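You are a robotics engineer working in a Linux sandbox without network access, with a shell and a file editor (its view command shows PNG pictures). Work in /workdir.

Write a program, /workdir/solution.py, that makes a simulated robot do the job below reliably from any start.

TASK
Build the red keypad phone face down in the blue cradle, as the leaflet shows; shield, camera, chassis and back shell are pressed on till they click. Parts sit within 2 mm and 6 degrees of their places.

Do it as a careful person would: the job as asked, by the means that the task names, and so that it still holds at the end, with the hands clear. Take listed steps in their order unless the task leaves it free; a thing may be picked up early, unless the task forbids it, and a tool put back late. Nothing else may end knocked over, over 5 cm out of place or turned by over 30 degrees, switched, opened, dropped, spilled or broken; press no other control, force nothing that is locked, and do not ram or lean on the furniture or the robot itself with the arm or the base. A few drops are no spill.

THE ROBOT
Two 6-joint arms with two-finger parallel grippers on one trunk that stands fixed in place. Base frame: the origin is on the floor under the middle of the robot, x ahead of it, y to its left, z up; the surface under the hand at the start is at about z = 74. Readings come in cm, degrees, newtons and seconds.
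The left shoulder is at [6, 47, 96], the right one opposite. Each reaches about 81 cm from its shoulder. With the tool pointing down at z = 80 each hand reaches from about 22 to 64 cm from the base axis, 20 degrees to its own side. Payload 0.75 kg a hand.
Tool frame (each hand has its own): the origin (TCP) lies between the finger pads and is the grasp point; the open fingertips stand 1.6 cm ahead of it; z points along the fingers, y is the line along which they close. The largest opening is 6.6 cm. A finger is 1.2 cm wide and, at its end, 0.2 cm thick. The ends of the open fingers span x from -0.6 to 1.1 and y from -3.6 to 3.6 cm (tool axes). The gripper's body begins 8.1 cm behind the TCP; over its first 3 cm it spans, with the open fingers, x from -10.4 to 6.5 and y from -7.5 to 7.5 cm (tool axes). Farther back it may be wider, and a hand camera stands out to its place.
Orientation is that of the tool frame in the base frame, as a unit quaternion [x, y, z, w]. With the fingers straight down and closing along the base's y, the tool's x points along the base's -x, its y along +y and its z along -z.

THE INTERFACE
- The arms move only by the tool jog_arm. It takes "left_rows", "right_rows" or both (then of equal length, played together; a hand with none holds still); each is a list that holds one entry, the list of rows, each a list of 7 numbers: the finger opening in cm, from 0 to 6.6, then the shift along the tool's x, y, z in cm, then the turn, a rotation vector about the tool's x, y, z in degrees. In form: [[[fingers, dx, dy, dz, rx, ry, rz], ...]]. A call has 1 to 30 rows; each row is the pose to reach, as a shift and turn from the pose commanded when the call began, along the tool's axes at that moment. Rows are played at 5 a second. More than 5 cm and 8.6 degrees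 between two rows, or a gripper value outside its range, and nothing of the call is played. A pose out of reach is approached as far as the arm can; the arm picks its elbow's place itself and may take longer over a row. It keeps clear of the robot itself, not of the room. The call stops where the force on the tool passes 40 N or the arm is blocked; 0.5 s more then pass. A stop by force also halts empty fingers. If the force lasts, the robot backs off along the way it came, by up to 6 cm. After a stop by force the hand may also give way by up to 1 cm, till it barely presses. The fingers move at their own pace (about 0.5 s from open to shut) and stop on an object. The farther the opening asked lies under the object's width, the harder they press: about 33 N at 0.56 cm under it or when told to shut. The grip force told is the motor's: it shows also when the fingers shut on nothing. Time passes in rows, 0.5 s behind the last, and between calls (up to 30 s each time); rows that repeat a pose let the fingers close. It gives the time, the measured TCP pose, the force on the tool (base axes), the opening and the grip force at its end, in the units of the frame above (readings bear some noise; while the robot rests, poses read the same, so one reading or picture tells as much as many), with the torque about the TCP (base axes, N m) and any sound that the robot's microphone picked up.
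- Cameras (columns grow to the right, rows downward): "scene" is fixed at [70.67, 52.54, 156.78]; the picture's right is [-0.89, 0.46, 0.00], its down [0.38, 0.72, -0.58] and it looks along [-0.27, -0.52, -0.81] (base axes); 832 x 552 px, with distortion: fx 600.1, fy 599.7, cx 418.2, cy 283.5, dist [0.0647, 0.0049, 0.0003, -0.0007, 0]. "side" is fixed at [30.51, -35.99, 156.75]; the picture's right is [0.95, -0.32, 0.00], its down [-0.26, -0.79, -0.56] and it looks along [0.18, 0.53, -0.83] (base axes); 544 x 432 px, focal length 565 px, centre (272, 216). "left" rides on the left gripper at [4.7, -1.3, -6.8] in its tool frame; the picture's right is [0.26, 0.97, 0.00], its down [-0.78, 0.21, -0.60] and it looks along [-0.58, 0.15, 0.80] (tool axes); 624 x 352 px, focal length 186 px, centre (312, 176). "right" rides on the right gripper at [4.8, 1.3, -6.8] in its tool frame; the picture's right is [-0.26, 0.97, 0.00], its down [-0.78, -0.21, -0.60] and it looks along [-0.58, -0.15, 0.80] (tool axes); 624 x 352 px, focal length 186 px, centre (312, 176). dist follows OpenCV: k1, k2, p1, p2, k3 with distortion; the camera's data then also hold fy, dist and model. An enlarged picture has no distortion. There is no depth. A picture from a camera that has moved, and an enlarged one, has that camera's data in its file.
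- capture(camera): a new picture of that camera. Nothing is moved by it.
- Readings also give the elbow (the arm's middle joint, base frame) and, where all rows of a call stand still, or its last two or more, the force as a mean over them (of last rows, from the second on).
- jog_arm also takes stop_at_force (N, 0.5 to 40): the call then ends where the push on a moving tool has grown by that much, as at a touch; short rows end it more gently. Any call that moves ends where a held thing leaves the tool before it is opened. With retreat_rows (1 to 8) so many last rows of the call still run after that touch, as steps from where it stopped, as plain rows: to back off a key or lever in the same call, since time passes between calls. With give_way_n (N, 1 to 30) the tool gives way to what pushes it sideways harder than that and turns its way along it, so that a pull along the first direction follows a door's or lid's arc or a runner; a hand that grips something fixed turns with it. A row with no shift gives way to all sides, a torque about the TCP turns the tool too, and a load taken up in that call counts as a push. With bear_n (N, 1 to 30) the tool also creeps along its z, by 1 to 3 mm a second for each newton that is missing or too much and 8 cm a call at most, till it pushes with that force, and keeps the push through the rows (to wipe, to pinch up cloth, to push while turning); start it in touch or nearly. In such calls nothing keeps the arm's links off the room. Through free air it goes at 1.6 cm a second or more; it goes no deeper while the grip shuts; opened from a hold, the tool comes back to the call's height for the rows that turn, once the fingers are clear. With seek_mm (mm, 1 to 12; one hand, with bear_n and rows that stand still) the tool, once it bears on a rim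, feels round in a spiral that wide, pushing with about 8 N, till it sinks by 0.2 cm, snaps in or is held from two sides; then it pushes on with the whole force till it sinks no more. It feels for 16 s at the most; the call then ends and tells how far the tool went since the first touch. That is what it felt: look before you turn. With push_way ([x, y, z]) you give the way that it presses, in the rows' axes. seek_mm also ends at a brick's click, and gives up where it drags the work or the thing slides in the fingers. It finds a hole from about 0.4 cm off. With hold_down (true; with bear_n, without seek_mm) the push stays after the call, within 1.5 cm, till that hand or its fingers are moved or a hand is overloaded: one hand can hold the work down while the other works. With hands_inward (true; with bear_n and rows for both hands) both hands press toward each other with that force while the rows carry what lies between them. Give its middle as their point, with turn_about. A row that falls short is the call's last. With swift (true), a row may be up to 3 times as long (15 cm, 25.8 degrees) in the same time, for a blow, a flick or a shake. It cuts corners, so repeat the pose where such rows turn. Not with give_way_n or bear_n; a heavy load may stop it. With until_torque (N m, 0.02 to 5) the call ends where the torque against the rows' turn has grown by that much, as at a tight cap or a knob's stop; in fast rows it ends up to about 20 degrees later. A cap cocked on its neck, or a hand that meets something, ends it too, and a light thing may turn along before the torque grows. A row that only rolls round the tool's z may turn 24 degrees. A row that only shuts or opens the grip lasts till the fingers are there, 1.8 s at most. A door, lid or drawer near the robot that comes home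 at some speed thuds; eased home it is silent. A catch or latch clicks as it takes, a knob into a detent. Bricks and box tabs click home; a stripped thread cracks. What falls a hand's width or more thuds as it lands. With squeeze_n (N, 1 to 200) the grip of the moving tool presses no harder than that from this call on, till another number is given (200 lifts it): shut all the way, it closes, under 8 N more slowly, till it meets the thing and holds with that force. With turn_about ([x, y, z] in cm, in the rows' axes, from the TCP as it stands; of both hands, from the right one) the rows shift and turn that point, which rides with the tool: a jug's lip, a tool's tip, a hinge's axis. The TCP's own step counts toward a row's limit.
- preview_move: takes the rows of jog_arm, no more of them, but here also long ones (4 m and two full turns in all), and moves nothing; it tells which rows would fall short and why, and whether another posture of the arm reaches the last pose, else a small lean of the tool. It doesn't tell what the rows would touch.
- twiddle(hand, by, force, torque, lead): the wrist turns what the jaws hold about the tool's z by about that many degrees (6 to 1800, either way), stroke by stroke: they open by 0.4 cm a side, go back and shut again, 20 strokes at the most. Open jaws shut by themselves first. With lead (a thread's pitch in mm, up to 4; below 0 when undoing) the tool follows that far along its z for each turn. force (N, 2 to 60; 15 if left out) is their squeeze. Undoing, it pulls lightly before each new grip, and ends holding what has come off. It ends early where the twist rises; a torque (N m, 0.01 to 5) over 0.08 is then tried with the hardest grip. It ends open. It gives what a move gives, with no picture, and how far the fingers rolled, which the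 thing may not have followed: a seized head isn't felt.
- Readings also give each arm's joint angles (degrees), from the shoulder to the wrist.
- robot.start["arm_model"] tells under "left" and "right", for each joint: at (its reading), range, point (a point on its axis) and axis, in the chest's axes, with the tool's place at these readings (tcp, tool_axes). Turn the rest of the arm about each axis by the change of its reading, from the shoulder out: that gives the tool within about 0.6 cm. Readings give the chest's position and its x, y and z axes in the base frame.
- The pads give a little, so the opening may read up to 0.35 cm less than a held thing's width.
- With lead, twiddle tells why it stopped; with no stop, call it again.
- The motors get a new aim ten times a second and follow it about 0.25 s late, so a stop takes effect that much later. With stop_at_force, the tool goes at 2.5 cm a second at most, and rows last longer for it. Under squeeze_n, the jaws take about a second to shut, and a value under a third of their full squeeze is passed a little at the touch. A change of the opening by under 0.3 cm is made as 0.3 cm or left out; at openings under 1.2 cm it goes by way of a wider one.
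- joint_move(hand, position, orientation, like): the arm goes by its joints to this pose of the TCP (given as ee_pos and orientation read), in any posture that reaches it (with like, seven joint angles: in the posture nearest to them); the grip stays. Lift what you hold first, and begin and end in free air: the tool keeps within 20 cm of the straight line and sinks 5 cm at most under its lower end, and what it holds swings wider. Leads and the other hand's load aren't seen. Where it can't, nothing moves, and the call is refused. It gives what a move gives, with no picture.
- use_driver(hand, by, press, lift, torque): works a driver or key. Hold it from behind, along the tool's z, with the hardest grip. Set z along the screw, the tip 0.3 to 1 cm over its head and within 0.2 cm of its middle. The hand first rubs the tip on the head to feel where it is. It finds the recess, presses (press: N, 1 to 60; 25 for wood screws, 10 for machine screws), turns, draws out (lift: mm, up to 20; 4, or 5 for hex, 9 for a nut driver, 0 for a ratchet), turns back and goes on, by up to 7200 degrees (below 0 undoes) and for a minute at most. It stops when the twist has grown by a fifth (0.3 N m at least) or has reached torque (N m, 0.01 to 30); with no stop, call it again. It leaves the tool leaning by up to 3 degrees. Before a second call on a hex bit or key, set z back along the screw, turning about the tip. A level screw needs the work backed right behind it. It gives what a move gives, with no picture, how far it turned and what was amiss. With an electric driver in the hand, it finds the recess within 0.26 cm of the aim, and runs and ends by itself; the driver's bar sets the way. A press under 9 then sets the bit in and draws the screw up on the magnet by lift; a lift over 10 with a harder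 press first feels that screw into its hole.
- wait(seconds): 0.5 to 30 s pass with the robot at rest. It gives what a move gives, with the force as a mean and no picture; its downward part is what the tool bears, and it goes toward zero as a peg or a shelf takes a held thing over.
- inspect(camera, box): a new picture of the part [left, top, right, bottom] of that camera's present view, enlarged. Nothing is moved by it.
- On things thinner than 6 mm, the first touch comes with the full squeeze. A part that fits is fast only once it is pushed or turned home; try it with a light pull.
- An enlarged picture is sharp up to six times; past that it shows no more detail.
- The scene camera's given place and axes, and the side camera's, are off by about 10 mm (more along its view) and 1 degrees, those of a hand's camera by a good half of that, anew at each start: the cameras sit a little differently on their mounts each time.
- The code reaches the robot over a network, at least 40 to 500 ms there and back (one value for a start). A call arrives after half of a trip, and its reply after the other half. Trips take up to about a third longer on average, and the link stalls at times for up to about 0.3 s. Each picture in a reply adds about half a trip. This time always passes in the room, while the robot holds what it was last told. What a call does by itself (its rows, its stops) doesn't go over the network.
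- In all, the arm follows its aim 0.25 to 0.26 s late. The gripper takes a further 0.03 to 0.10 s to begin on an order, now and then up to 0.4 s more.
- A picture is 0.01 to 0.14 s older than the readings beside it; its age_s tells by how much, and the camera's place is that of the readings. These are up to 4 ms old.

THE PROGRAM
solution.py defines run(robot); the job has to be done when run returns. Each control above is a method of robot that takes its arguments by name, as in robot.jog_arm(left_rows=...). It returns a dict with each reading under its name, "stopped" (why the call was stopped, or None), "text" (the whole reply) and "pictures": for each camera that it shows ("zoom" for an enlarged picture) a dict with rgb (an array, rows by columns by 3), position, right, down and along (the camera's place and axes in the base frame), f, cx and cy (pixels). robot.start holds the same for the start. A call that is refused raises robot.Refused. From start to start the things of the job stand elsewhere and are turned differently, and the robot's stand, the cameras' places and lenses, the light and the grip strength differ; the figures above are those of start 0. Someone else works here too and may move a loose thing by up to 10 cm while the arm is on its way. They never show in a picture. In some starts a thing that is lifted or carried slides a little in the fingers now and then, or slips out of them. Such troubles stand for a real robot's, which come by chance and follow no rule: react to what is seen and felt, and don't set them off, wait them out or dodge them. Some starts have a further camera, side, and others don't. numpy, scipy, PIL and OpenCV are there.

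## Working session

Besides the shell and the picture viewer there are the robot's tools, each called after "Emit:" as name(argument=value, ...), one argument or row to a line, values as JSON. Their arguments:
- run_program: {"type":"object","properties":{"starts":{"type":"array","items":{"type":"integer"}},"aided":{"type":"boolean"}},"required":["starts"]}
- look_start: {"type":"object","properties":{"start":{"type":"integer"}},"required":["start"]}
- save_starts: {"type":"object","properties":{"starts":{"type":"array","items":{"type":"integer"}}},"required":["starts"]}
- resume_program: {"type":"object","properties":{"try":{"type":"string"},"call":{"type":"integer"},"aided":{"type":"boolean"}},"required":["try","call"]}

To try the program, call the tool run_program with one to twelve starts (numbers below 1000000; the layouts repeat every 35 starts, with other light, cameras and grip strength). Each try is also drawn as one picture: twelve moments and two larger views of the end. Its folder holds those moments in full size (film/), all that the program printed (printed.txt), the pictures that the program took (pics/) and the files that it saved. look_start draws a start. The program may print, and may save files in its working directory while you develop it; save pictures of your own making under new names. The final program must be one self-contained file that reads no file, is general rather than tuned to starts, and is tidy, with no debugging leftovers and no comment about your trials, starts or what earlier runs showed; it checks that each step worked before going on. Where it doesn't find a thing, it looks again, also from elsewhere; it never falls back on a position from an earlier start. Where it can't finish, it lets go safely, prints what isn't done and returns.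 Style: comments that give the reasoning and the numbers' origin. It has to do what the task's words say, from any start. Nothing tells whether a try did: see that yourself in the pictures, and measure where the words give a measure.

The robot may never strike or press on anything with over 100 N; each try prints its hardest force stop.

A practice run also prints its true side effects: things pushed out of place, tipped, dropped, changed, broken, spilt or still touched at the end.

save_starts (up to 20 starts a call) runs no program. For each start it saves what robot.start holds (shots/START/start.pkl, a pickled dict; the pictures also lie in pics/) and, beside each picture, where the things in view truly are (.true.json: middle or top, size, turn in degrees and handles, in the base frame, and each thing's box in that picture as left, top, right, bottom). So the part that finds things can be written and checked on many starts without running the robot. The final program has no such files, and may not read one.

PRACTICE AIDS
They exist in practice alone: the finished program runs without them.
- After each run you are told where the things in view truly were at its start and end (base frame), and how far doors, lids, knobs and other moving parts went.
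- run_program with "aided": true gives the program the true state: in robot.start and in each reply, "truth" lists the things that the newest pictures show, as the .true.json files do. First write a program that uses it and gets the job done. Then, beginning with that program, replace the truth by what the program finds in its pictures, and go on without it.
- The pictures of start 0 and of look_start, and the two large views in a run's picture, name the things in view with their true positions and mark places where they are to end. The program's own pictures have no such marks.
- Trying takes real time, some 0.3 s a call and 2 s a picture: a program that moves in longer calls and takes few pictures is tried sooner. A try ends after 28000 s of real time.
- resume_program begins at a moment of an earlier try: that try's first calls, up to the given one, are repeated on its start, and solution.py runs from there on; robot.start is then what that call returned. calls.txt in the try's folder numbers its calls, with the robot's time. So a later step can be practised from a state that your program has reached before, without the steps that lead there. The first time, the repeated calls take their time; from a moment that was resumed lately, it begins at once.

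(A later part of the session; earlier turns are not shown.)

```bash
cd /workdir && cat src/h_job.py
```

```text
from g_plan import *

# ------------------------------------------------------------------ the job

HOVER = 3.0  # height from which a part or its place is first looked at closely
PRESSES = (12, 20, 27, 33)  # N, in turn; push fits take 6 to 30, and the robot stops at 40
# Where to aim, try by try, beside a place. If a part catches three times, the place may be seen a little off.
ASIDE = 0.08 * vector([0, 0, 0, 1, 0, -1, 0, 0], [0, 0, 0, 0, 1, 0, -1, 0], 0)
SQUEEZE = 14  # N; the parts weigh a few grams, and the pads sink in under a hard grip


class Builder:
    def __init__(self, robot):
        left, right = Arm(robot, "left"), Arm(robot, "right")
        left.other, right.other = right, left
        self.scene, self.arms = Scene(), [left, right]
        self.active = None  # the arm that is over the bench; the other one is parked
        self.taken_from, self.hold_seen, self.empty_grips = None, False, 0

    # ---- getting about

    @staticmethod
    def parking(arm):
        """A pose of the base frame, high and near the shoulder, that leaves the bench to the other arm."""
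        return pose(place=arm.linkage.shoulder + [19, -5 * arm.side, 6]) @ DOWN

    def travel(self, arm, joints):
        """Go by the joints, lifted just enough to clear everything, so that a part that slips has a short fall."""
        if self.active not in (None, arm):
            self.park()
        self.active = arm
        relief = Relief(self.scene.things(), 1.2)
        if arm.opening == 0 and not arm.held:
            arm.grip(arm.gap + 0.5)
        # Among the parts there is no room to open the fingers wide.
        if arm.adrift or (not arm.held and relief.depth(arm.tool, finger_points(arm.gap, OPEN)) > -0.3):
            arm.straight(above(arm.tool, 2.5))
        if arm.adrift:
            arm.jump(above(arm.command, 1))
        arm.opening = 0 if arm.held else OPEN
        tools = arm.tool_at(np.linspace(arm.joints, joints, 25))
        points = [BODY_POINTS, finger_points(arm.gap, arm.gap if arm.held else OPEN)[::4]]
        if arm.held:
            points.append(carry(arm.held.grip, arm.held.feet[::3]))
        lift = relief.depth(tools, np.vstack(points)) + 2
        # Rise and sink at 45 degrees at most between neighbouring points.
        lift = np.clip(np.max(lift - length(tools[:, None, :3, 3] - tools[:, :3, 3]), 1), 0, 25)
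        up, down = above(tools[0], np.linspace(0, lift[0], 4)), above(tools[-1], np.linspace(lift[-1], 0, 4))
        path = arm.joints_for(np.vstack([up[1:], above(tools, lift), down[1:]]))
        arm.follow(np.clip(path, *(arm.linkage.limits + [1, -1]).T), 1.8 if arm.held else 2.5)

    def park(self):
        arm = self.active
        if arm and arm.fixes:
            self.travel(arm, arm.linkage.backward(self.parking(arm)))
        elif arm:
            arm.jump(self.parking(arm))
        self.active = None

    @staticmethod
    def insist(step, *arguments):
        """Do a step, afresh if the robot has cut a move short."""
        for _ in range(3):
            with suppress(Stopped):
                return step(*arguments)
        raise Trouble("the arm keeps meeting something")

    # ---- finding things

    def find_bench(self, arm):
        """Calibrate an arm's camera, and find the bench from high above with it."""
        self.park()
        self.active, arm.base = arm, shift(48, 4, 74)  # the middle of the stretch of table that both arms reach
        for x, y, way in ((33, 12, 0), (36, 18, -15), (30, 6, 15), (38, 8, 0), (33, 22, -25)):
            arm.jump(shift(x, y * arm.side, 103) @ leaning(180 + way * arm.side, -36))
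            if arm.mount is arm.read_mount and calibrate_mount(arm) < 0.7:
                arm.mount = arm.read_mount
            elif self.scene.look(arm):
                return
        raise Trouble(f"the {arm.hand} camera does not find the cradle")

    def view(self, point, distance=17, whim=0.0):
        """Look at a point of the scene with whichever arm suits; gives the arm and its pictures, if any."""
        planner = Planner(self.scene, None)
        offers = [(*planner.viewpoint(arm, point, distance, whim), arm) for arm in self.arms if arm.fixes]
        cost, tool, arm = min(offers, key=lambda offer: offer[0] + 2 * (offer[2] is not self.active))
        if not np.isfinite(cost):
            return arm, None
        self.travel(arm, arm.joints_for(tool))
        return arm, self.scene.look(arm)

    def sight(self, part, point, distance, whim):
        arm, pictures = self.view(point, distance, whim)
        return bool(pictures) and self.scene.find(arm, part, pictures[0])

    def hunt(self, part, everywhere=True):
        """Find a part: first where it was last, then all over the bench, and once more from other sides."""
        last = part.centre() * [1, 1, 0] + MAT * UP
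        stations = lattice([-15, -5, 6], np.arange(-24, 25, 12), [MAT])
        stations = stations[np.argsort(length(stations - last))]
        views = [(last, 17, 0), (last, 14, 3)]
        views += everywhere * [(point, distance, whim) for distance, whim in ((17, 0), (15, 3)) for point in (*stations, last)]
        for point, distance, whim in views:
            # What shows poorly, or far from the middle of the view, must show again in a view of its own.
            if self.sight(part, point, distance, whim) and (
                    self.scene.shares[part] > 0.6 and length((part.centre() - point)[:2]) < 4 - 2 * part.covers
                    or self.sight(part, part.centre(), 15, 1)):
                return
        if everywhere:
            raise Trouble(f"the {part.name} is nowhere to be seen")

    def survey(self):
        """Find every part. Large ones come first, so that they aren't mistaken for small ones of their colour."""
        parts = sorted(self.scene.parts, key=lambda part: -part.size[0] * part.size[1])
        for arm in self.arms:
            self.insist(arm.jump, self.parking(arm))
        for arm in self.arms[::-1]:
            self.insist(self.find_bench, arm)
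            for part in parts:
                if not part.known and part.pose[1, 3] * arm.side > 0:
                    self.insist(self.hunt, part, False)
        for part in parts:
            if not part.known:
                self.insist(self.hunt, part)

    def check(self, arm, part, across=None):
        """A close look at a part; if it isn't quite where it should be, search around there. False if it isn't seen."""
        part.known = True
        pictures = self.scene.look(arm, part.centre(), across or 2.2 + 0.6 * part.size[1])
        if pictures and self.scene.shares.get(part, 0) < 0.75:
            self.scene.refind(arm, part, pictures)
        if pictures and part is not arm.held:
            self.scene.review(arm, part, pictures)
        # With the right pose 0.6 to 0.85 of a part's edges are found, with a wrong one seldom more than a third.
        seen = bool(pictures) and self.scene.shares.get(part, 1) > 0.45
        part.known = seen or part is arm.held
        # The light parts that take others can be knocked out of their places. A cover hides too much of its host to tell.
        if pictures and not part.covers and in_cradle(part.centre()) and self.scene.shares.get(part.host, 1) < 0.3:
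            part.host.known = False
        return seen

    # ---- fine moves

    @staticmethod
    def line_up(arm, tool, within):
        """Come down to 1.3 cm over a pose, again if need be, till the tool is turned as wanted within so many degrees."""
        for attempt in range(4):
            if attempt:
                arm.straight(above(tool, 2.5))
            arm.straight(above(tool, 1.3))
            if length(difference(tool, arm.tool)[3:]) < within:
                return

    @staticmethod
    def sink(arm, tool, heights, within):
        """Go down over a pose by fine moves. At the last height, go on till the fingertips are within so many cm.
        False if they stay much farther off."""
        goals = carry(tool, TIP) + np.outer([*heights, *heights[-1:] * 9], UP)
        for number, goal in enumerate(goals):
            miss = (carry(arm.tool, TIP) - goal) / (within * np.array([1, 1, 1.5 + 0.3 * heights[-1] / within]))
            repeats = number - len(heights)
            if repeats >= 0 and length(miss) < 1 + 0.12 * repeats:
                return True
            arm.edge(goal, upright=np.clip(0.6 + 0.3 * repeats, 0.6, 2))
        return length(carry(arm.tool, TIP) - goals[-1]) < 3 * within

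    @staticmethod
    def land(arm, tool, within):
        """Go down the last bit to a pose at which the held part touches. False if it has caught on something."""
        for height in (0.1, -0.02, -0.02, -0.04):
            arm.edge(carry(tool, TIP) + height * UP, touching=True)
            miss = carry(arm.tool, TIP) - carry(tool, TIP)
            if miss[2] < 0.06 and length(miss[:2]) < within:
                return True
        # The lowest wall of a pocket is 1.3 mm high.
        return miss[2] < (0.12 if length(miss[:2]) > within else 0.18)

    # ---- handling

    def pick(self, arm, part, grasp):
        """Take a part and lift it, unless it isn't where the grasp was planned for or the fingers close on it badly."""
        planned, width, square = part.pose, float(grip_width(part, grasp)), is_square(part, grasp)
        self.travel(arm, arm.joints_for(above(part.pose @ grasp, HOVER)))
        for stage in range(2):
            if not self.check(arm, part) or length(carry(part.pose, part.hull) - carry(planned, part.hull)).max() > 0.25 + 0.02 * width:
                return
            if stage == 0:
                planner, tool = Planner(self.scene, part), part.pose @ grasp
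                spare = next((s for s in (1.1, 0.8, 0.55) if planner.overlap(planner.roomy, tool[None], [width], s) < 0), SPARE)
                arm.opening = min(width + spare, OPEN)
                self.line_up(arm, tool, 1.0)
        # Fingers that have shut on nothing were too high.
        tool = above(part.pose @ grasp, -0.04 * min(self.empty_grips, 3))
        if not self.sink(arm, tool, (0.6, 0.2, 0), 0.05):
            return
        arm.grip(0, 1.2, squeeze_n=SQUEEZE)
        self.empty_grips = self.empty_grips + 1 if arm.gap < 0.12 else 0
        # Under this squeeze the opening reads 0.03 to 0.15 cm less than the part's width.
        if not (width - 0.35 if square else 0.12) < arm.gap < width + 0.08 or (carry(arm.tool, TIP) - carry(tool, TIP))[2] < -0.17:
            return
        # The fingers centre the part between them and turn it square to their tips.
        grip = inverse(arm.tool) @ part.pose
        skew = square * np.degrees((grip[:3, :3] @ grasp[:3, 1])[0])
        grip = nudged(grip, [0, -carry(grip, part.body.middle)[1], 0, 0, 0, skew], TIP)
        tool, part.known, self.taken_from = arm.tool, False, arm.tool @ grip
        # A hand that stays down has hold of something fixed as well.
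        for height in (1.5, 2.5):
            arm.straight(above(tool, height))
            if arm.gap > 0.1 and arm.tool[2, 3] > tool[2, 3] + 0.5:
                arm.held, part.grip = part, grip
                part.spread = self.scene.LOOSE / (4 if square else 1)
                self.in_hand(arm)
                return

    def in_hand(self, arm, across=None):
        """Look at the held part, which updates its pose in the fingers. False if it isn't seen there."""
        arm.riders(arm.tool)
        self.hold_seen = self.check(arm, arm.held, across)
        return self.hold_seen

    def aim(self, arm, place, planned):
        """Look at the held part and at the pose that place() gives for it. Gives the tool pose that takes it there,
        raised till the fingers have room. Raises Stopped if the hold, the place or the reach is no longer as planned."""
        part, seen, welcome = arm.held, self.hold_seen, arm.held.welcome()
        lost = self.in_hand(arm, 3 + 0.6 * part.size[1]) < seen or part.welcome() < welcome
        slip, tool = difference(part.grip, planned), place() @ inverse(part.grip)
        if lost or length(slip[:3]) > 0.3 or length(slip[3:]) > 6 or arm.room(tool) < 0:
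            raise Stopped
        planner = Planner(self.scene, part)
        return above(tool, np.clip(planner.overlap(planner.tight, tool[None], [arm.gap])[0], 0, 0.3))

    def lower(self, arm, place, precise):
        """Bring the held part down to a pose, afresh if it catches on something."""
        part, planned = arm.held, arm.held.grip
        clear = 0.55 if part.covers else 0.3  # the pins and the cradle's guides stand 0.4 high, the pockets' walls 0.2
        within = 0.6 if precise and not part.small else 1.2
        self.travel(arm, arm.joints_for(above(place() @ inverse(planned), HOVER)))
        for attempt, aside in enumerate(ASIDE if precise else ASIDE[:1]):
            if attempt:
                arm.straight(above(arm.tool, clear + 0.1), 0.5)
            tool = self.aim(arm, place, planned)
            # A part that has caught on something may have tilted in the fingers.
            if not attempt or length(difference(tool, arm.tool)[3:]) > 2 * within:
                self.line_up(arm, tool, within)
                if precise:
                    self.sink(arm, self.aim(arm, place, planned), (clear + 0.6, clear + 0.35), 0.1)
                tool = self.aim(arm, place, planned)
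            # What is left of the tool's turn can't be mended now, so aim the part's middle rather than the fingertips.
            turned = arm.tool[:3, :3]
            tool = pose(turned, carry(tool @ part.grip, part.middle) - turned @ carry(part.grip, part.middle) + aside)
            self.sink(arm, tool, (clear + 0.15, clear), 0.035 if precise else 0.2)
            if self.land(arm, tool, 0.1 if precise else 0.5):
                if part.small or part.covers or not precise:
                    return
                # A flat part sinks too little into its place for the arm to tell, but it is large enough to be seen to fit.
                self.aim(arm, place, planned)
                if np.abs(part.offset()[:2]).max() < 0.055:
                    return

    def put(self, arm, place, precise):
        """Lower the held part to a pose and let it go; place gives the pose, which follows the latest look."""
        part = arm.held
        self.lower(arm, place, precise)
        planner, width = Planner(self.scene, part), grip_width(part, inverse(part.grip))
        spare = next((s for s in (0.8, 0.55) if planner.overlap(planner.tight, arm.tool[None], [width], s) < -0.03), SPARE)
        arm.release()
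        arm.grip(max(width + spare, arm.gap + SPARE + 0.1))
        if arm.gap < arm.opening - 0.15:
            # Fingers that have opened against walls would lift them.
            arm.grip((width + arm.gap) / 2)
        arm.straight(above(arm.tool, 2.0), 0.5)
        arm.grip(min(width + 2.5, OPEN))
        # A part that neither is in its place nor shows plainly is sought afresh, from another side.
        part.spread = self.scene.LOOSE
        part.known = precise and self.check(arm, part) and (
            part.seated(0.22 if part.clicks else 0.11) or (self.scene.shares.get(part, 0) > 0.75 and not part.small))

    def deliver(self, arm, bearable):
        """Put the held part in its place (True) or, if this hold won't do for that, where it can be taken afresh."""
        part = arm.held
        planner, grasp = Planner(self.scene, part), inverse(part.grip)[None]
        (cost,), (offer,) = planner.seating(arm, grasp, 0.3)
        if self.hold_seen and part.welcome() and cost < bearable:
            self.put(arm, lambda: part.goal() @ offer, True)
            return True
        spot = planner.detour(self.arms, [(arm, grasp, np.zeros(1))])[3]
        self.put(arm, lambda: self.taken_from if spot is None else spot, False)
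        return False

    def press(self, part):
        """Press on the middle of a part with the shut fingertips till it clicks."""
        top = part.high * UP
        point = carry(part.pose, top)
        arm, tool, edge = Planner(self.scene, part).push(self.arms, point)
        self.travel(arm, arm.joints_for(above(tool, HOVER)))
        if not (self.check(arm, part) and part.welcome() and part.seated(0.3, 5)):
            return
        arm.opening = 0
        tool = pose(place=carry(part.pose, top) - point) @ tool
        self.line_up(arm, tool, 2)
        part.known = False
        if self.sink(arm, tool, (0.6, 0.25), 0.07):
            arm.edge(carry(tool, TIP), touching=True)
            arm.bear_down(edge, PRESSES, max(self.clicks_lacking(part), 1))
        arm.straight(above(arm.tool, 3))
        arm.grip(OPEN)
        part.spread = self.scene.LOOSE
        self.check(arm, part)

    # ---- fitting

    def clicks_lacking(self, part):
        """How many of the push fits up to this part have not been heard to go home, or have popped out since."""
        parts = self.scene.parts
        return sum(each.clicks for each in parts[:parts.index(part) + 1]) - sum(arm.snaps for arm in self.arms)

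    def fit(self, part):
        """Bring one part into its place. Each round goes on from what is known of the part by then."""
        tried, puts, presses, lacking = [], 0, 0, 1
        for _ in range(70):
            # The more holds have failed, the more awkward a direct way to the place may be.
            bearable = 9 + 3 * len(tried)
            with suppress(Stopped):
                if self.active and self.active.held:
                    puts += self.deliver(self.active, bearable)
                elif part.clicks and self.clicks_lacking(part) < (lacking if presses > 1 else 1):
                    return self.scene.assume_seated(part)
                elif not part.welcome():
                    self.refit(part.host)
                    part.known &= not in_cradle(part.centre())
                elif not part.known:
                    self.hunt(part)
                elif not part.clicks and (part.passable() if part.fitted or puts > 2 else part.seated(0.11)):
                    return
                elif part.clicks and part.seated(0.3, 3.3 if puts < 4 else 5) and presses < 2:
                    presses, lacking = presses + 1, lacking if presses else self.clicks_lacking(part)
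                    self.press(part)
                else:
                    tried, presses = tried + [Planner(self.scene, part).first_hold(self.arms, tried, bearable)], 0
                    self.pick(tried[-1][0], part, tried[-1][1])
        raise Trouble(f"the {part.name} does not go into its place")

    def refit(self, part):
        """Seek a part that seems to have left its place and bring it back, together with all that sits in it.
        A part that has clicked home moves only with its host."""
        while part.clicks:
            part = part.host
        riders = [each for each in self.scene.parts if each.fitted and part in each.seats()]
        for each in (part, *riders):
            each.known = False
        part.load(riders)
        self.fit(part)
        part.load([])
        for rider in riders:
            self.scene.assume_seated(rider)

    def confirm(self, parts):
        """Look whether parts are still in their places. Gives the first one that isn't, if any."""
        arm = self.view(2 * UP, 15)[0]
        return next((part for part in parts if not (self.check(arm, part) and part.passable())), None)

    def secure(self, parts):
        """Before parts get covered, see to it that all of them are in place and that none has popped out."""
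        loose = [part for part in parts if not (part.clicks and part.small)]
        while loose and (stray := self.insist(self.confirm, loose)):
            self.refit(stray)
            loose = loose[loose.index(stray) + 1:]
        for part in parts:
            if part.clicks and part.small and self.clicks_lacking(parts[-1]) > 0:
                self.insist(self.press, part)

    def build(self):
        self.survey()
        bare = []
        for part in self.scene.parts:
            if part.covers:
                self.secure(bare)
                bare = []
            self.fit(part)
            part.fitted = True
            bare.append(part)
        self.secure(bare)
        if self.clicks_lacking(bare[-1]) > 0:
            raise Trouble("one of the push fits has come loose again")

    def finish(self):
        """Put back a part that is still held, and take the hand away."""
        while self.active and self.active.held:
            self.put(self.active, lambda: self.taken_from, False)
        self.park()


def run(robot):
    builder = Builder(robot)
    try:
        builder.build()
    except Trouble as trouble:
        missing = ", ".join(part.name for part in builder.scene.parts if not part.fitted)
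        print(f"Not finished: {trouble}." + f" Not fitted: {missing}." * bool(missing))
    with suppress(Trouble):
        builder.insist(builder.finish)
```

```bash
cd /workdir && cat src/f_scene.py
```

```text
from e_space import *

# ---------------------------------------------------------------- the scene


def misfit(seen, expected, slack):
    """How badly seen tones fit the expected ones, up to 4 (a different thing). Shade can darken anything."""
    off = seen - expected
    bright = off[..., 0] / np.where(off[..., 0] < 0, slack[..., 0] + 0.15, 0.7 * slack[..., 0])
    # Glare and the camera's tone curve change the strength of a tint more than its hue.
    power = expected[..., 1] ** 2 + expected[..., 2] ** 2
    paler = (off[..., 1] * expected[..., 1] + off[..., 2] * expected[..., 2]) ** 2 / (power + 1.2)
    return np.minimum(0.5 * bright ** 2 + 0.5 * (off[..., 1] ** 2 + off[..., 2] ** 2 - paler) / slack[..., 1] ** 2, 4)


def weigh(offsets, matches, expected, deviation):
    """Blend the candidates of each edge near its expected offset: the offset, and how sure it is."""
    weights = matches * np.exp(-0.5 * ((offsets - expected[:, None]) / np.reshape(deviation, (-1, 1))) ** 2)
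    total = weights.sum(1)
    return (weights * offsets).sum(1) / np.maximum(total, 1e-9), total / (total + 0.15)


def track(views, T, doubt, reaches):
    """Fit a pose that carries the camera to the edges of things that stay put, seeking them within fewer pixels each
    round. views(T) lists the Edges to be expected. Gives the share of them found, the pose and its covariance."""
    start, prior = T, np.linalg.inv(doubt)
    for reach in reaches:
        batches = [(-edges.leverage(T[:3, 3]), *edges.search(reach), edges.weight) for edges in views(T)]
        slopes, offsets, matches, trust = map(np.concatenate, zip(*batches))
        # Where several edges compete, a point would only hold the fit back.
        clear = trust * (matches[:, 0] / (matches.sum(1) + 1e-9)) ** 2
        step = np.zeros(6)
        for width in np.geomspace(0.7 * reach, max(0.9, reach / 5), 8):
            targets, sure = weigh(offsets, matches, slopes @ step, width)
            weighted = slopes.T * (sure * clear / (3 * width ** 2))
            covariance = np.linalg.inv(prior + weighted @ slopes)
            step = covariance @ (weighted @ targets - prior @ difference(T, start))
        T = nudged(T, step)
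    return np.sum(sure * trust) / (trust.sum() + 20), T, covariance


def on_bench(points):
    return (points[..., 0] > -24) & (points[..., 0] < 15.5) & (np.abs(points[..., 1]) < 31.5)


def in_cradle(point):
    return bool(abs(point[0]) < 7.5 and abs(point[1]) < 3.5)


class Backdrop:
    """What a picture should show of the known things, set against what it does show."""

    STEP = 4

    def __init__(self, picture, camera, things, cast):
        self.picture, self.camera = picture, camera
        shape = picture.size[::-1] // self.STEP
        rays = picture.rays(lattice(*map(np.arange, shape))[:, ::-1] * self.STEP + (self.STEP - 1) / 2)
        hits = Hits(things, camera, rays)
        downward = np.maximum(-rays @ camera[2, :3], 1e-3)
        depth = np.minimum(hits.depth, camera[2, 3] / downward)
        self.points, self.expected = carry(camera, rays * depth[:, None]), hits.tones
        # The fingers are bulkier than their model toward their roots.
        fingers = (hits.paint == PAINT_NAMES.index("finger")).reshape(shape).astype(np.uint8)
        roots = cv2.dilate(fingers * (depth.reshape(shape) < 5), np.ones((11, 11), np.uint8))
        self.open = (fingers | roots).ravel() == 0
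        self.usable = self.open & on_bench(self.points)
        coarse = tones(cv2.resize(picture.soft, shape[::-1], interpolation=cv2.INTER_AREA)).reshape(-1, 3)
        # Exposure and colour cast are the common offset of all tones. An enlargement shows too little to tell it.
        self.cast = np.median((coarse - hits.tones)[self.usable], 0) if picture.whole and self.usable.any() else cast
        self.seen = tones(picture.soft) - np.float32(self.cast)
        expected, slack, self.depth, self.valid, self.on_part = (
            np.repeat(np.repeat(layer.reshape(*shape, *layer.shape[1:]), self.STEP, 0), self.STEP, 1).astype(np.float32)
            for layer in (hits.tones, PAINT_SLACK[hits.paint], np.where(self.open, depth, 0), self.usable, hits.thing > 0))
        # The model's edges may lie a few pixels off, so the best of the nearby tones counts.
        moves = [(0, 0), (0, 3), (0, -3), (3, 0), (-3, 0)]
        self.strange = np.min([misfit(self.seen, np.roll(expected, m, (0, 1)), np.roll(slack, m, (0, 1))) for m in moves], 0)
        # Parts bear print and small fittings that their models leave out, so a mismatch on them says less.
        self.layers = np.dstack([self.seen, self.strange * (1 - 0.45 * self.on_part)])

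    def _lookup(self, image, pixels):
        pixels = pixels.astype(np.float32)
        return cv2.remap(image, pixels[..., 0], pixels[..., 1], cv2.INTER_LINEAR)

    def spots(self, part):
        """Places where something of the part's colours and size lies that the model doesn't explain, best first."""
        shares = np.bincount(part.paints, part.areas * (1 + 2 * (part.normals[:, 2] > 0.9)))
        paints = np.flatnonzero(shares > 0.05 * shares.sum())
        fits = np.min([misfit(self.seen, PAINT_TONES[k], PAINT_SLACK[k]) for k in paints], 0)
        gain = np.maximum(self.strange - fits, 0) * self.valid * (1 - 0.7 * self.on_part)
        across = np.sqrt(part.size[0] * part.size[1]) * self.picture.f / np.percentile(self.depth[self.valid > 0], 30)
        response = cv2.GaussianBlur(gain, (0, 0), 0.35 * across) - cv2.GaussianBlur(gain, (0, 0), 0.9 * across)
        peaks = (response == cv2.dilate(response, np.ones((int(across) + 1,) * 2, np.uint8))) & (response > 0.1) & (self.valid > 0)
        rows, columns = np.nonzero(peaks)
        points = carry(self.camera, self.picture.rays(np.c_[columns, rows]) * self.depth[rows, columns, None])
        return points[np.argsort(-response[rows, columns] / (1 + length(points - part.centre()) / 25))]

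    def support(self, part, poses):
        """For poses of a part: how much better the picture is explained with it there, per area of the part."""
        views = inverse(self.camera) @ poses
        points = carry(views, part.points)
        normals = part.normals @ np.swapaxes(views[..., :3, :3], -1, -2)
        pixels = self.picture.pixels(points)
        found = self._lookup(self.layers, pixels)
        shown = self._lookup(self.depth, pixels) > points[..., 2] - 0.4
        expected = shaded(np.broadcast_to(part.paints, shown.shape), poses[..., 2, :3] @ part.normals.T)
        gain = found[..., 3] - misfit(found[..., :3], expected, PAINT_SLACK[part.paints])
        # The share of the picture that each point stands for, scaled to the distance of the first pose.
        areas = part.areas * np.maximum(-np.sum(normals * points, -1), 0) * points[0, :, 2].mean() ** 2 / np.maximum(points[..., 2], 5) ** 3
        return np.sum(gain * areas * shown, -1) / part.area

    def resting(self, part, spot, relief):
        """The likeliest ways for the part to lie near a spot, as (support, pose, whether it lies flat on a face)."""
        def judge(poses, flat):
            poses, margin, ledge = relief.rest(part, poses, 0.03 if flat else 0.1)
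            # A part stays only where its middle is over the points that it touches, and leans only on a ledge.
            unlikely = 2 * np.clip(-0.1 - margin, 0, 0.5) + 0.7 * ((ledge < 0.1) & (not flat))
            return self.support(part, np.vstack([anchor[None], poses]))[1:] - unlikely, poses

        reach, centred = 0.12 * part.size[0] + 0.08, shift(*-part.middle)
        middle = spot + unit(self.camera[:3, 3] - spot) * part.size[2]
        anchor, count = pose(place=middle) @ centred, 400
        leaning = spin(0, DICE.uniform(10, 70, 2 * count) * min(1, 3 / part.size[0])) @ spin(2, DICE.uniform(0, 360, 2 * count))
        kinds = [(np.eye(4), True, 0), (spin(0, 180), True, 0.25 if part.small else 0.6), (leaning, False, 0.15)]
        if part.small:
            kinds.append((spin(0, 90) @ spin(2, 90 * DICE.integers(4, size=count)), True, 0.15))
        found = []
        for attitude, flat, oddness in kinds:
            draws = max(count, np.size(attitude) // 16)
            seeds = pose(place=middle + DICE.normal(0, reach, (draws, 3))) @ spin(2, DICE.uniform(0, 360, draws)) @ attitude @ centred
            if not flat and not part.small:
                # A large part leans only a little, and so looks much like one of the flat poses found so far.
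                steps = DICE.normal(0, 1, (2, count, 6)) * [0.4, 0.4, 0, 10, 10, 6]
                seeds = np.vstack([nudged(entry[1], some, carry(entry[1], part.middle)) for entry, some in zip(found, steps)])
            values, seeds = judge(seeds, flat)
            for _ in range(2):
                seed = seeds[values.argmax()]
                doubt = spread(reach / 2, reach / 2, 0, [0 if flat else min(10, 25 / part.size[0])] * 2, 10)
                about = carry(seed, part.middle)
                step, value = climb(lambda steps: judge(nudged(seed, steps, about), flat)[0], np.zeros(6), doubt, 6, 120)
                found.append((value - oddness, judge(nudged(seed, step[None], about), flat)[1][0], flat))
                values[length(difference(seeds, seed)[:, 3:]) < 60] = -9
        return sorted(found, key=lambda entry: -entry[0])


class Scene:
    """Where the parts are, kept up to date from the hand cameras."""

    # Between two looks a part near the hand may have been nudged; this also lets the nearest view outweigh older ones.
    DRIFT = spread(0.03, 0.03, 0.005, 0.1, 0.1, 0.4)
    LYING = spread(0.1, 0.1, 0.015, 0.3, 0.3, 3)
    LOOSE = spread(0.1, 0.1, 0.1, 5, 5, 5)

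    def __init__(self):
        self.bench, self.parts = kit()
        self.shares, self.evidence, self.agreement = {}, {}, 0

    def things(self, *but):
        return [self.bench] + [part for part in self.parts if part.known and part.grip is None and part not in but]

    def assume_seated(self, part):
        part.pose, part.known, part.spread = part.twin(part.goal(), part.pose), True, self.LYING / 4

    def snapshot(self):
        return self.shares, self.evidence, [(part.pose, part.grip, part.spread) for part in self.parts]

    def restore(self, snapshot):
        self.shares, self.evidence, states = snapshot
        for part, state in zip(self.parts, states):
            part.pose, part.grip, part.spread = state

    def backdrop(self, arm, picture, tool, *but):
        riders = [thing for thing in arm.riders(tool) if thing not in but]
        backdrop = Backdrop(picture, tool @ arm.mount, self.things(*but) + riders, arm.cast)
        arm.cast = backdrop.cast
        return backdrop

    def align(self, arm, picture, doubt, tries):
        """The tool's rough pose and its covariance, from the best of fits that start within the doubt about it."""
        things, reach = self.things(), np.sqrt(np.diag(doubt)[:3].max()) * picture.f / 8

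        def views(tool):
            return [Edges(picture, tool @ arm.mount, things + arm.riders(tool), range(len(things)))]

        starts = DICE.multivariate_normal(np.zeros(6), 0.6 * doubt, tries) * (np.arange(tries) > 0)[:, None]
        reaches = [pixels for pixels in (30, 22, 15, 10, 6, 3) if pixels < 4 * reach + 7]
        _, tool, covariance = max((track(views, start, doubt, reaches) for start in nudged(arm.tool, starts)), key=lambda fit: fit[0])
        return tool, 4 * covariance

    def fit(self, arm, pictures, tool, doubt):
        """Fit the tool's pose and the parts' poses to the edges in pictures from one place; the first is a whole view.
        Notes for each thing in view what share of its edges was found, and returns the tool's pose."""
        things = self.things() + arm.riders(tool)
        used = [k for k, thing in enumerate(things) if thing not in arm.fingers]
        # What lies under a cover that has clicked shows too little of itself to be followed.
        free = [thing for thing in things if isinstance(thing, Part)]
        free = free[max((k for k, part in enumerate(free) if part.fitted and part.clicks and part.covers), default=0):]
        column = {thing: slice(7 * k + 6, 7 * k + 12) for k, thing in enumerate(free)}
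        covariance = np.zeros((7 * len(free) + 6,) * 2)
        covariance[:6, :6] = doubt
        for part in free:
            # Little shows of what lies under a held cover, and the cover's own edges must not draw it along.
            near = length(part.centre() - tool[:3, 3]) < 6 + part.size[0] / 2
            near &= part is arm.held or not (arm.held and arm.held.covers)
            covariance[column[part], column[part]] = part.spread + self.DRIFT * (1 if near else 0.05)
            # Blur and shade change a part's seeming size by some 0.2 mm, which must not be taken for distance.
            covariance[column[part].stop, column[part].stop] = (0.025 / part.size[:2].mean()) ** 2
        prior, gone = np.linalg.inv(covariance), np.zeros(len(covariance))
        # The arm creeps a little between the pictures.
        creeps = [inverse(arm.tool) @ arm.tool_at(picture.joints) for picture in pictures]
        for count in (1, len(pictures), len(pictures)):
            batches = []
            for picture, creep in zip(pictures[:count], creeps):
                arm.riders(tool @ creep)
                edges = Edges(picture, tool @ creep @ arm.mount, things, used)
                slopes = np.zeros((len(edges.thing), len(prior)))
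                slopes[:, :6] = -edges.leverage(tool[:3, 3])
                for part in free:
                    own = edges.thing == things.index(part)
                    slopes[own, column[part]] = edges.leverage(part.pose[:3, 3])[own]
                    slopes[own, column[part].stop] = np.sum(edges.gain[own] * (edges.world[own] - part.centre()), 1)
                    slopes[own, :6] *= part is not arm.held
                deviation = np.clip(np.sqrt(np.sum(slopes @ covariance * slopes, 1)), 1.2, 9)
                offsets, matches = edges.search(int(2.5 * deviation.max(initial=1)))
                batches.append((slopes, offsets, matches, deviation, edges.weight, edges.thing))
            slopes, offsets, matches, deviation, trust, owner = map(np.concatenate, zip(*batches))
            step = np.zeros(len(prior))
            for narrowing in np.linspace(1, 0, 6):
                width = deviation ** narrowing
                targets, sure = weigh(offsets, matches, slopes @ step, width)
                # Neighbouring points share their errors, so each counts as a third.
                weighted = slopes.T * (sure * trust / (3 * width ** 2))
                covariance = np.linalg.inv(prior + weighted @ slopes)
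                step = covariance @ (weighted @ targets - prior @ gone)
            gone += step
            gone[12::7] = 0
            arm.riders(tool)
            for part in free:
                part.pose = nudged(part.pose, step[column[part]])
            if arm.held:
                arm.held.grip = inverse(tool) @ arm.held.pose
            tool = nudged(tool, step[:6])
            posterior, covariance = covariance, 4 * covariance
        arm.riders(tool)
        for part in free:
            part.spread = posterior[column[part], column[part]]
        totals, hits = (np.bincount(owner, weights, len(things)) for weights in (trust, trust * sure))
        self.shares = {thing: hit / total for thing, hit, total in zip(things, hits, totals) if total > 8}
        self.evidence = dict(zip(things, hits - 0.7 * (totals - hits)))
        still = [thing is not arm.held for thing in things]
        self.agreement = hits @ still / (totals @ still + 10)
        return tool

    def look(self, arm, point=None, across=None):
        """Take the whole view and, if wanted, an enlargement at a point of the scene; update the arm and the parts."""
        pictures = [arm.picture()]
        if point is not None:
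            pictures.append(arm.picture(carry(inverse(arm.tool), point), across))
        before, doubt = self.snapshot(), arm.tool_spread()
        # A right fit finds 0.5 to 0.9 of the expected edges. One at the low end stands only after a wider search,
        # and a poor one only if even that search comes back to where the joints say the tool is.
        for wider, tries, enough in ((0, 1 + int(5 * np.sqrt(doubt[0, 0])), 0.55), (1, 20, 0.45)):
            tool = self.fit(arm, pictures, *self.align(arm, pictures[0], doubt + wider * spread(np.ones(3), np.full(3, 2)), tries))
            off = difference(tool, arm.tool)
            if self.agreement > (0.25 if wider and length(off[:3]) < 0.2 and length(off[3:]) < 0.6 else enough):
                arm.learn(tool)
                return pictures
            self.restore(before)
        return None

    def refind(self, arm, part, pictures):
        """Search close by for a part that has settled, or slid in the fingers, farther than its edges can be followed.
        The result stands only if clearly more of the part's edges are found with it."""
        tool, before, share, evidence = arm.tool, self.snapshot(), self.shares.get(part, 0), self.evidence[part]
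        backdrop, about = self.backdrop(arm, pictures[-1], tool, part), part.centre()
        doubt = np.r_[np.full(3, 0.2), np.full(3, min(12, 25 / part.size[0]))]
        if part is arm.held:
            about, doubt = carry(tool, TIP), np.array([0.25, 0.02, 0.25, 1, 12, 1])
        axes = np.kron(np.eye(2), tool[:3, :3] if part is arm.held else np.eye(3))

        def merit(steps):
            poses = np.vstack([part.pose[None], nudged(part.pose, steps @ axes.T, about)])
            return backdrop.support(part, poses)[1:] - 0.03 * length(steps / doubt) ** 2

        part.pose = nudged(part.pose, axes @ climb(merit, np.zeros(6), spread(doubt), 9)[0], about)
        if part is arm.held:
            part.grip = inverse(tool) @ part.pose
        part.spread = self.LOOSE / 2
        self.fit(arm, pictures, tool, arm.tool_spread())
        if self.shares.get(part, 0) < share + 0.08 or self.evidence[part] < evidence:
            self.restore(before)

    def settle(self, arm, part, pictures, level, floating=False):
        """Try whether a part lies as level and as high as another pose. The dark gaps and shadows round a small part
        can make it seem larger, and so nearer and askew; the plain reading stands unless the pictures speak against it."""
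        before, share = self.snapshot(), self.shares.get(part, 0)
        eye, seen = carry(inverse(level) @ arm.tool, arm.mount[:3, 3]), inverse(level) @ part.pose
        top = carry(seen, part.high * UP)
        top = eye + (top - eye) * (part.high[2] - eye[2]) / (top[2] - eye[2])
        part.pose, part.spread = level @ shift(top[0], top[1], 0) @ spin(2, heading(seen)), self.LYING
        self.fit(arm, pictures, arm.tool, arm.tool_spread())
        if self.shares.get(part, 0) < (0.5 if floating else max(share - (0.02 if part.covers else 0.08), 0.45)):
            self.restore(before)

    def orient(self, arm, part, pictures, like):
        """Once a part's outline is placed, its small marks tell its ends and its faces apart. If they don't, or if
        it has been fitted, it is taken to be turned as in another pose, or else upright."""
        turns = spin(2, np.arange(0, 360, 90 if np.ptp(part.size[:2]) < 0.25 * part.size[0] else 180))
        turns = np.vstack([turns, spin(0, 180) @ turns]) if part.small else turns
        ways = part.pose @ pose(place=part.middle) @ turns @ pose(place=-part.middle)
        merits = self.backdrop(arm, pictures[-1], arm.tool, part).support(part, ways)
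        alike = np.sum(ways[:, :3, :3] * like[:3, :3], (1, 2))
        best = np.argmax(merits + 0.025 * alike + part.fitted * (alike > 2.9) + 0.03 * ways[:, 2, 2])
        part.pose = part.twin(ways[best], like)
        if best:
            part.spread = part.spread + self.LYING
            self.fit(arm, pictures, arm.tool, arm.tool_spread())

    def review(self, arm, part, pictures, like=None):
        """Weigh the readings of a lying part that its edges alone leave open."""
        self.orient(arm, part, pictures, part.pose if like is None else like)
        if length(part.pose[:3, 3] - part.goal()[:3, 3]) < 0.6 and tilt(part.pose) < 30:
            self.settle(arm, part, pictures, part.goal())
        elif part.small and tilt(part.pose) < 20:
            level = pose(place=part.pose[:3, 3]) @ spin(2, heading(part.pose))
            (rests, level), (_, margin), _ = Relief(self.things(part), -0.05).rest(part, np.array([part.pose, level]), 0.03)
            if margin > 0 and (tilt(part.pose) > 1 or abs((part.pose - level)[2, 3]) > 0.03):
                self.settle(arm, part, pictures, level, (part.pose - rests)[2, 3] > 0.1)

    def guesses(self, backdrop, part, spot, relief):
        """The poses worth a close check for a part near a spot, as (pose, whether it lies flat), best first."""
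        found = backdrop.resting(part, spot, relief)[:1]
        if found[0][0] > 0.3 and not part.small:
            # The spot may have been anywhere on a large part.
            found += backdrop.resting(part, carry(found[0][1], part.middle), relief)[:1]
        if in_cradle(spot):
            # The relief knows no holes and no sloping rims, and the crowded phone lends a part much less support.
            # Glare can take all of it, but a large part's edges still tell.
            own = np.array([part.pose, part.twin(part.goal(), part.pose)])
            found += zip(backdrop.support(part, own) + part.covers, own, (False, True))
        found = [entry for entry in found if entry[0] > (0.12 if in_cradle(entry[1][:3, 3]) else 0.8)]
        return [entry[1:] for entry in sorted(found, key=lambda entry: -entry[0])[:1 + 2 * in_cradle(spot)]]

    def find(self, arm, part, whole):
        """Search a whole view for a part that is not where it was thought to be, and check each candidate closely."""
        before, part.known, tool = part.pose, False, arm.tool_at(whole.joints)
        relief, spots = Relief(self.things(), -0.05), list(self.backdrop(arm, whole, tool).spots(part)[:3])
        if in_cradle(part.centre()) and whole.inside(whole.pixels(carry(inverse(tool @ arm.mount), part.centre())), 40):
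            spots.insert(0, part.centre())
        for spot in spots:
            pictures = [whole, arm.picture(carry(inverse(arm.tool), spot), 2 + 1.3 * part.size[0])]
            for guess, flat in self.guesses(self.backdrop(arm, pictures[1], arm.tool), part, spot, relief):
                state = self.snapshot()
                part.pose, part.known = guess, True
                for _ in range(2):
                    part.spread = self.LYING if flat else self.LOOSE
                    self.fit(arm, pictures, arm.tool, arm.tool_spread())
                if self.shares.get(part, 0) < 0.6 and not flat:
                    self.refind(arm, part, pictures)
                self.review(arm, part, pictures, before)
                if self.shares.get(part, 0) > 0.5:
                    return True
                self.restore(state)
                part.known = False
        return False


def calibrate_mount(arm):
    """Find how the camera sits on the gripper, from pictures of the fingers at three openings."""
    shots = []
    for opening in (1.5, 4.0, OPEN):
        arm.grip(opening, 1)
        shots += [(arm.gap, picture) for picture in (arm.picture(), arm.picture(TIP, 2 + opening / 2))]
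    stated, doubt = arm.read_mount, spread(np.full(3, 0.7), np.full(3, 0.5))

    def views(some):
        def edges(mount):
            for arm.gap, picture in some:
                yield Edges(picture, mount, arm.riders(np.eye(4)), [0, 1], 4)
        return edges

    # The camera is off most along its view, so the fit starts from several places on that line.
    rough = max((track(views(shots[::2]), stated @ shift(0, 0, along), doubt, (24, 10, 4)) for along in (0, -0.8, 0.8, -1.8, 1.8)),
                key=lambda fit: fit[0])[1]
    share, arm.mount, _ = track(views(shots), rough, doubt, (8, 3))
    return share
```

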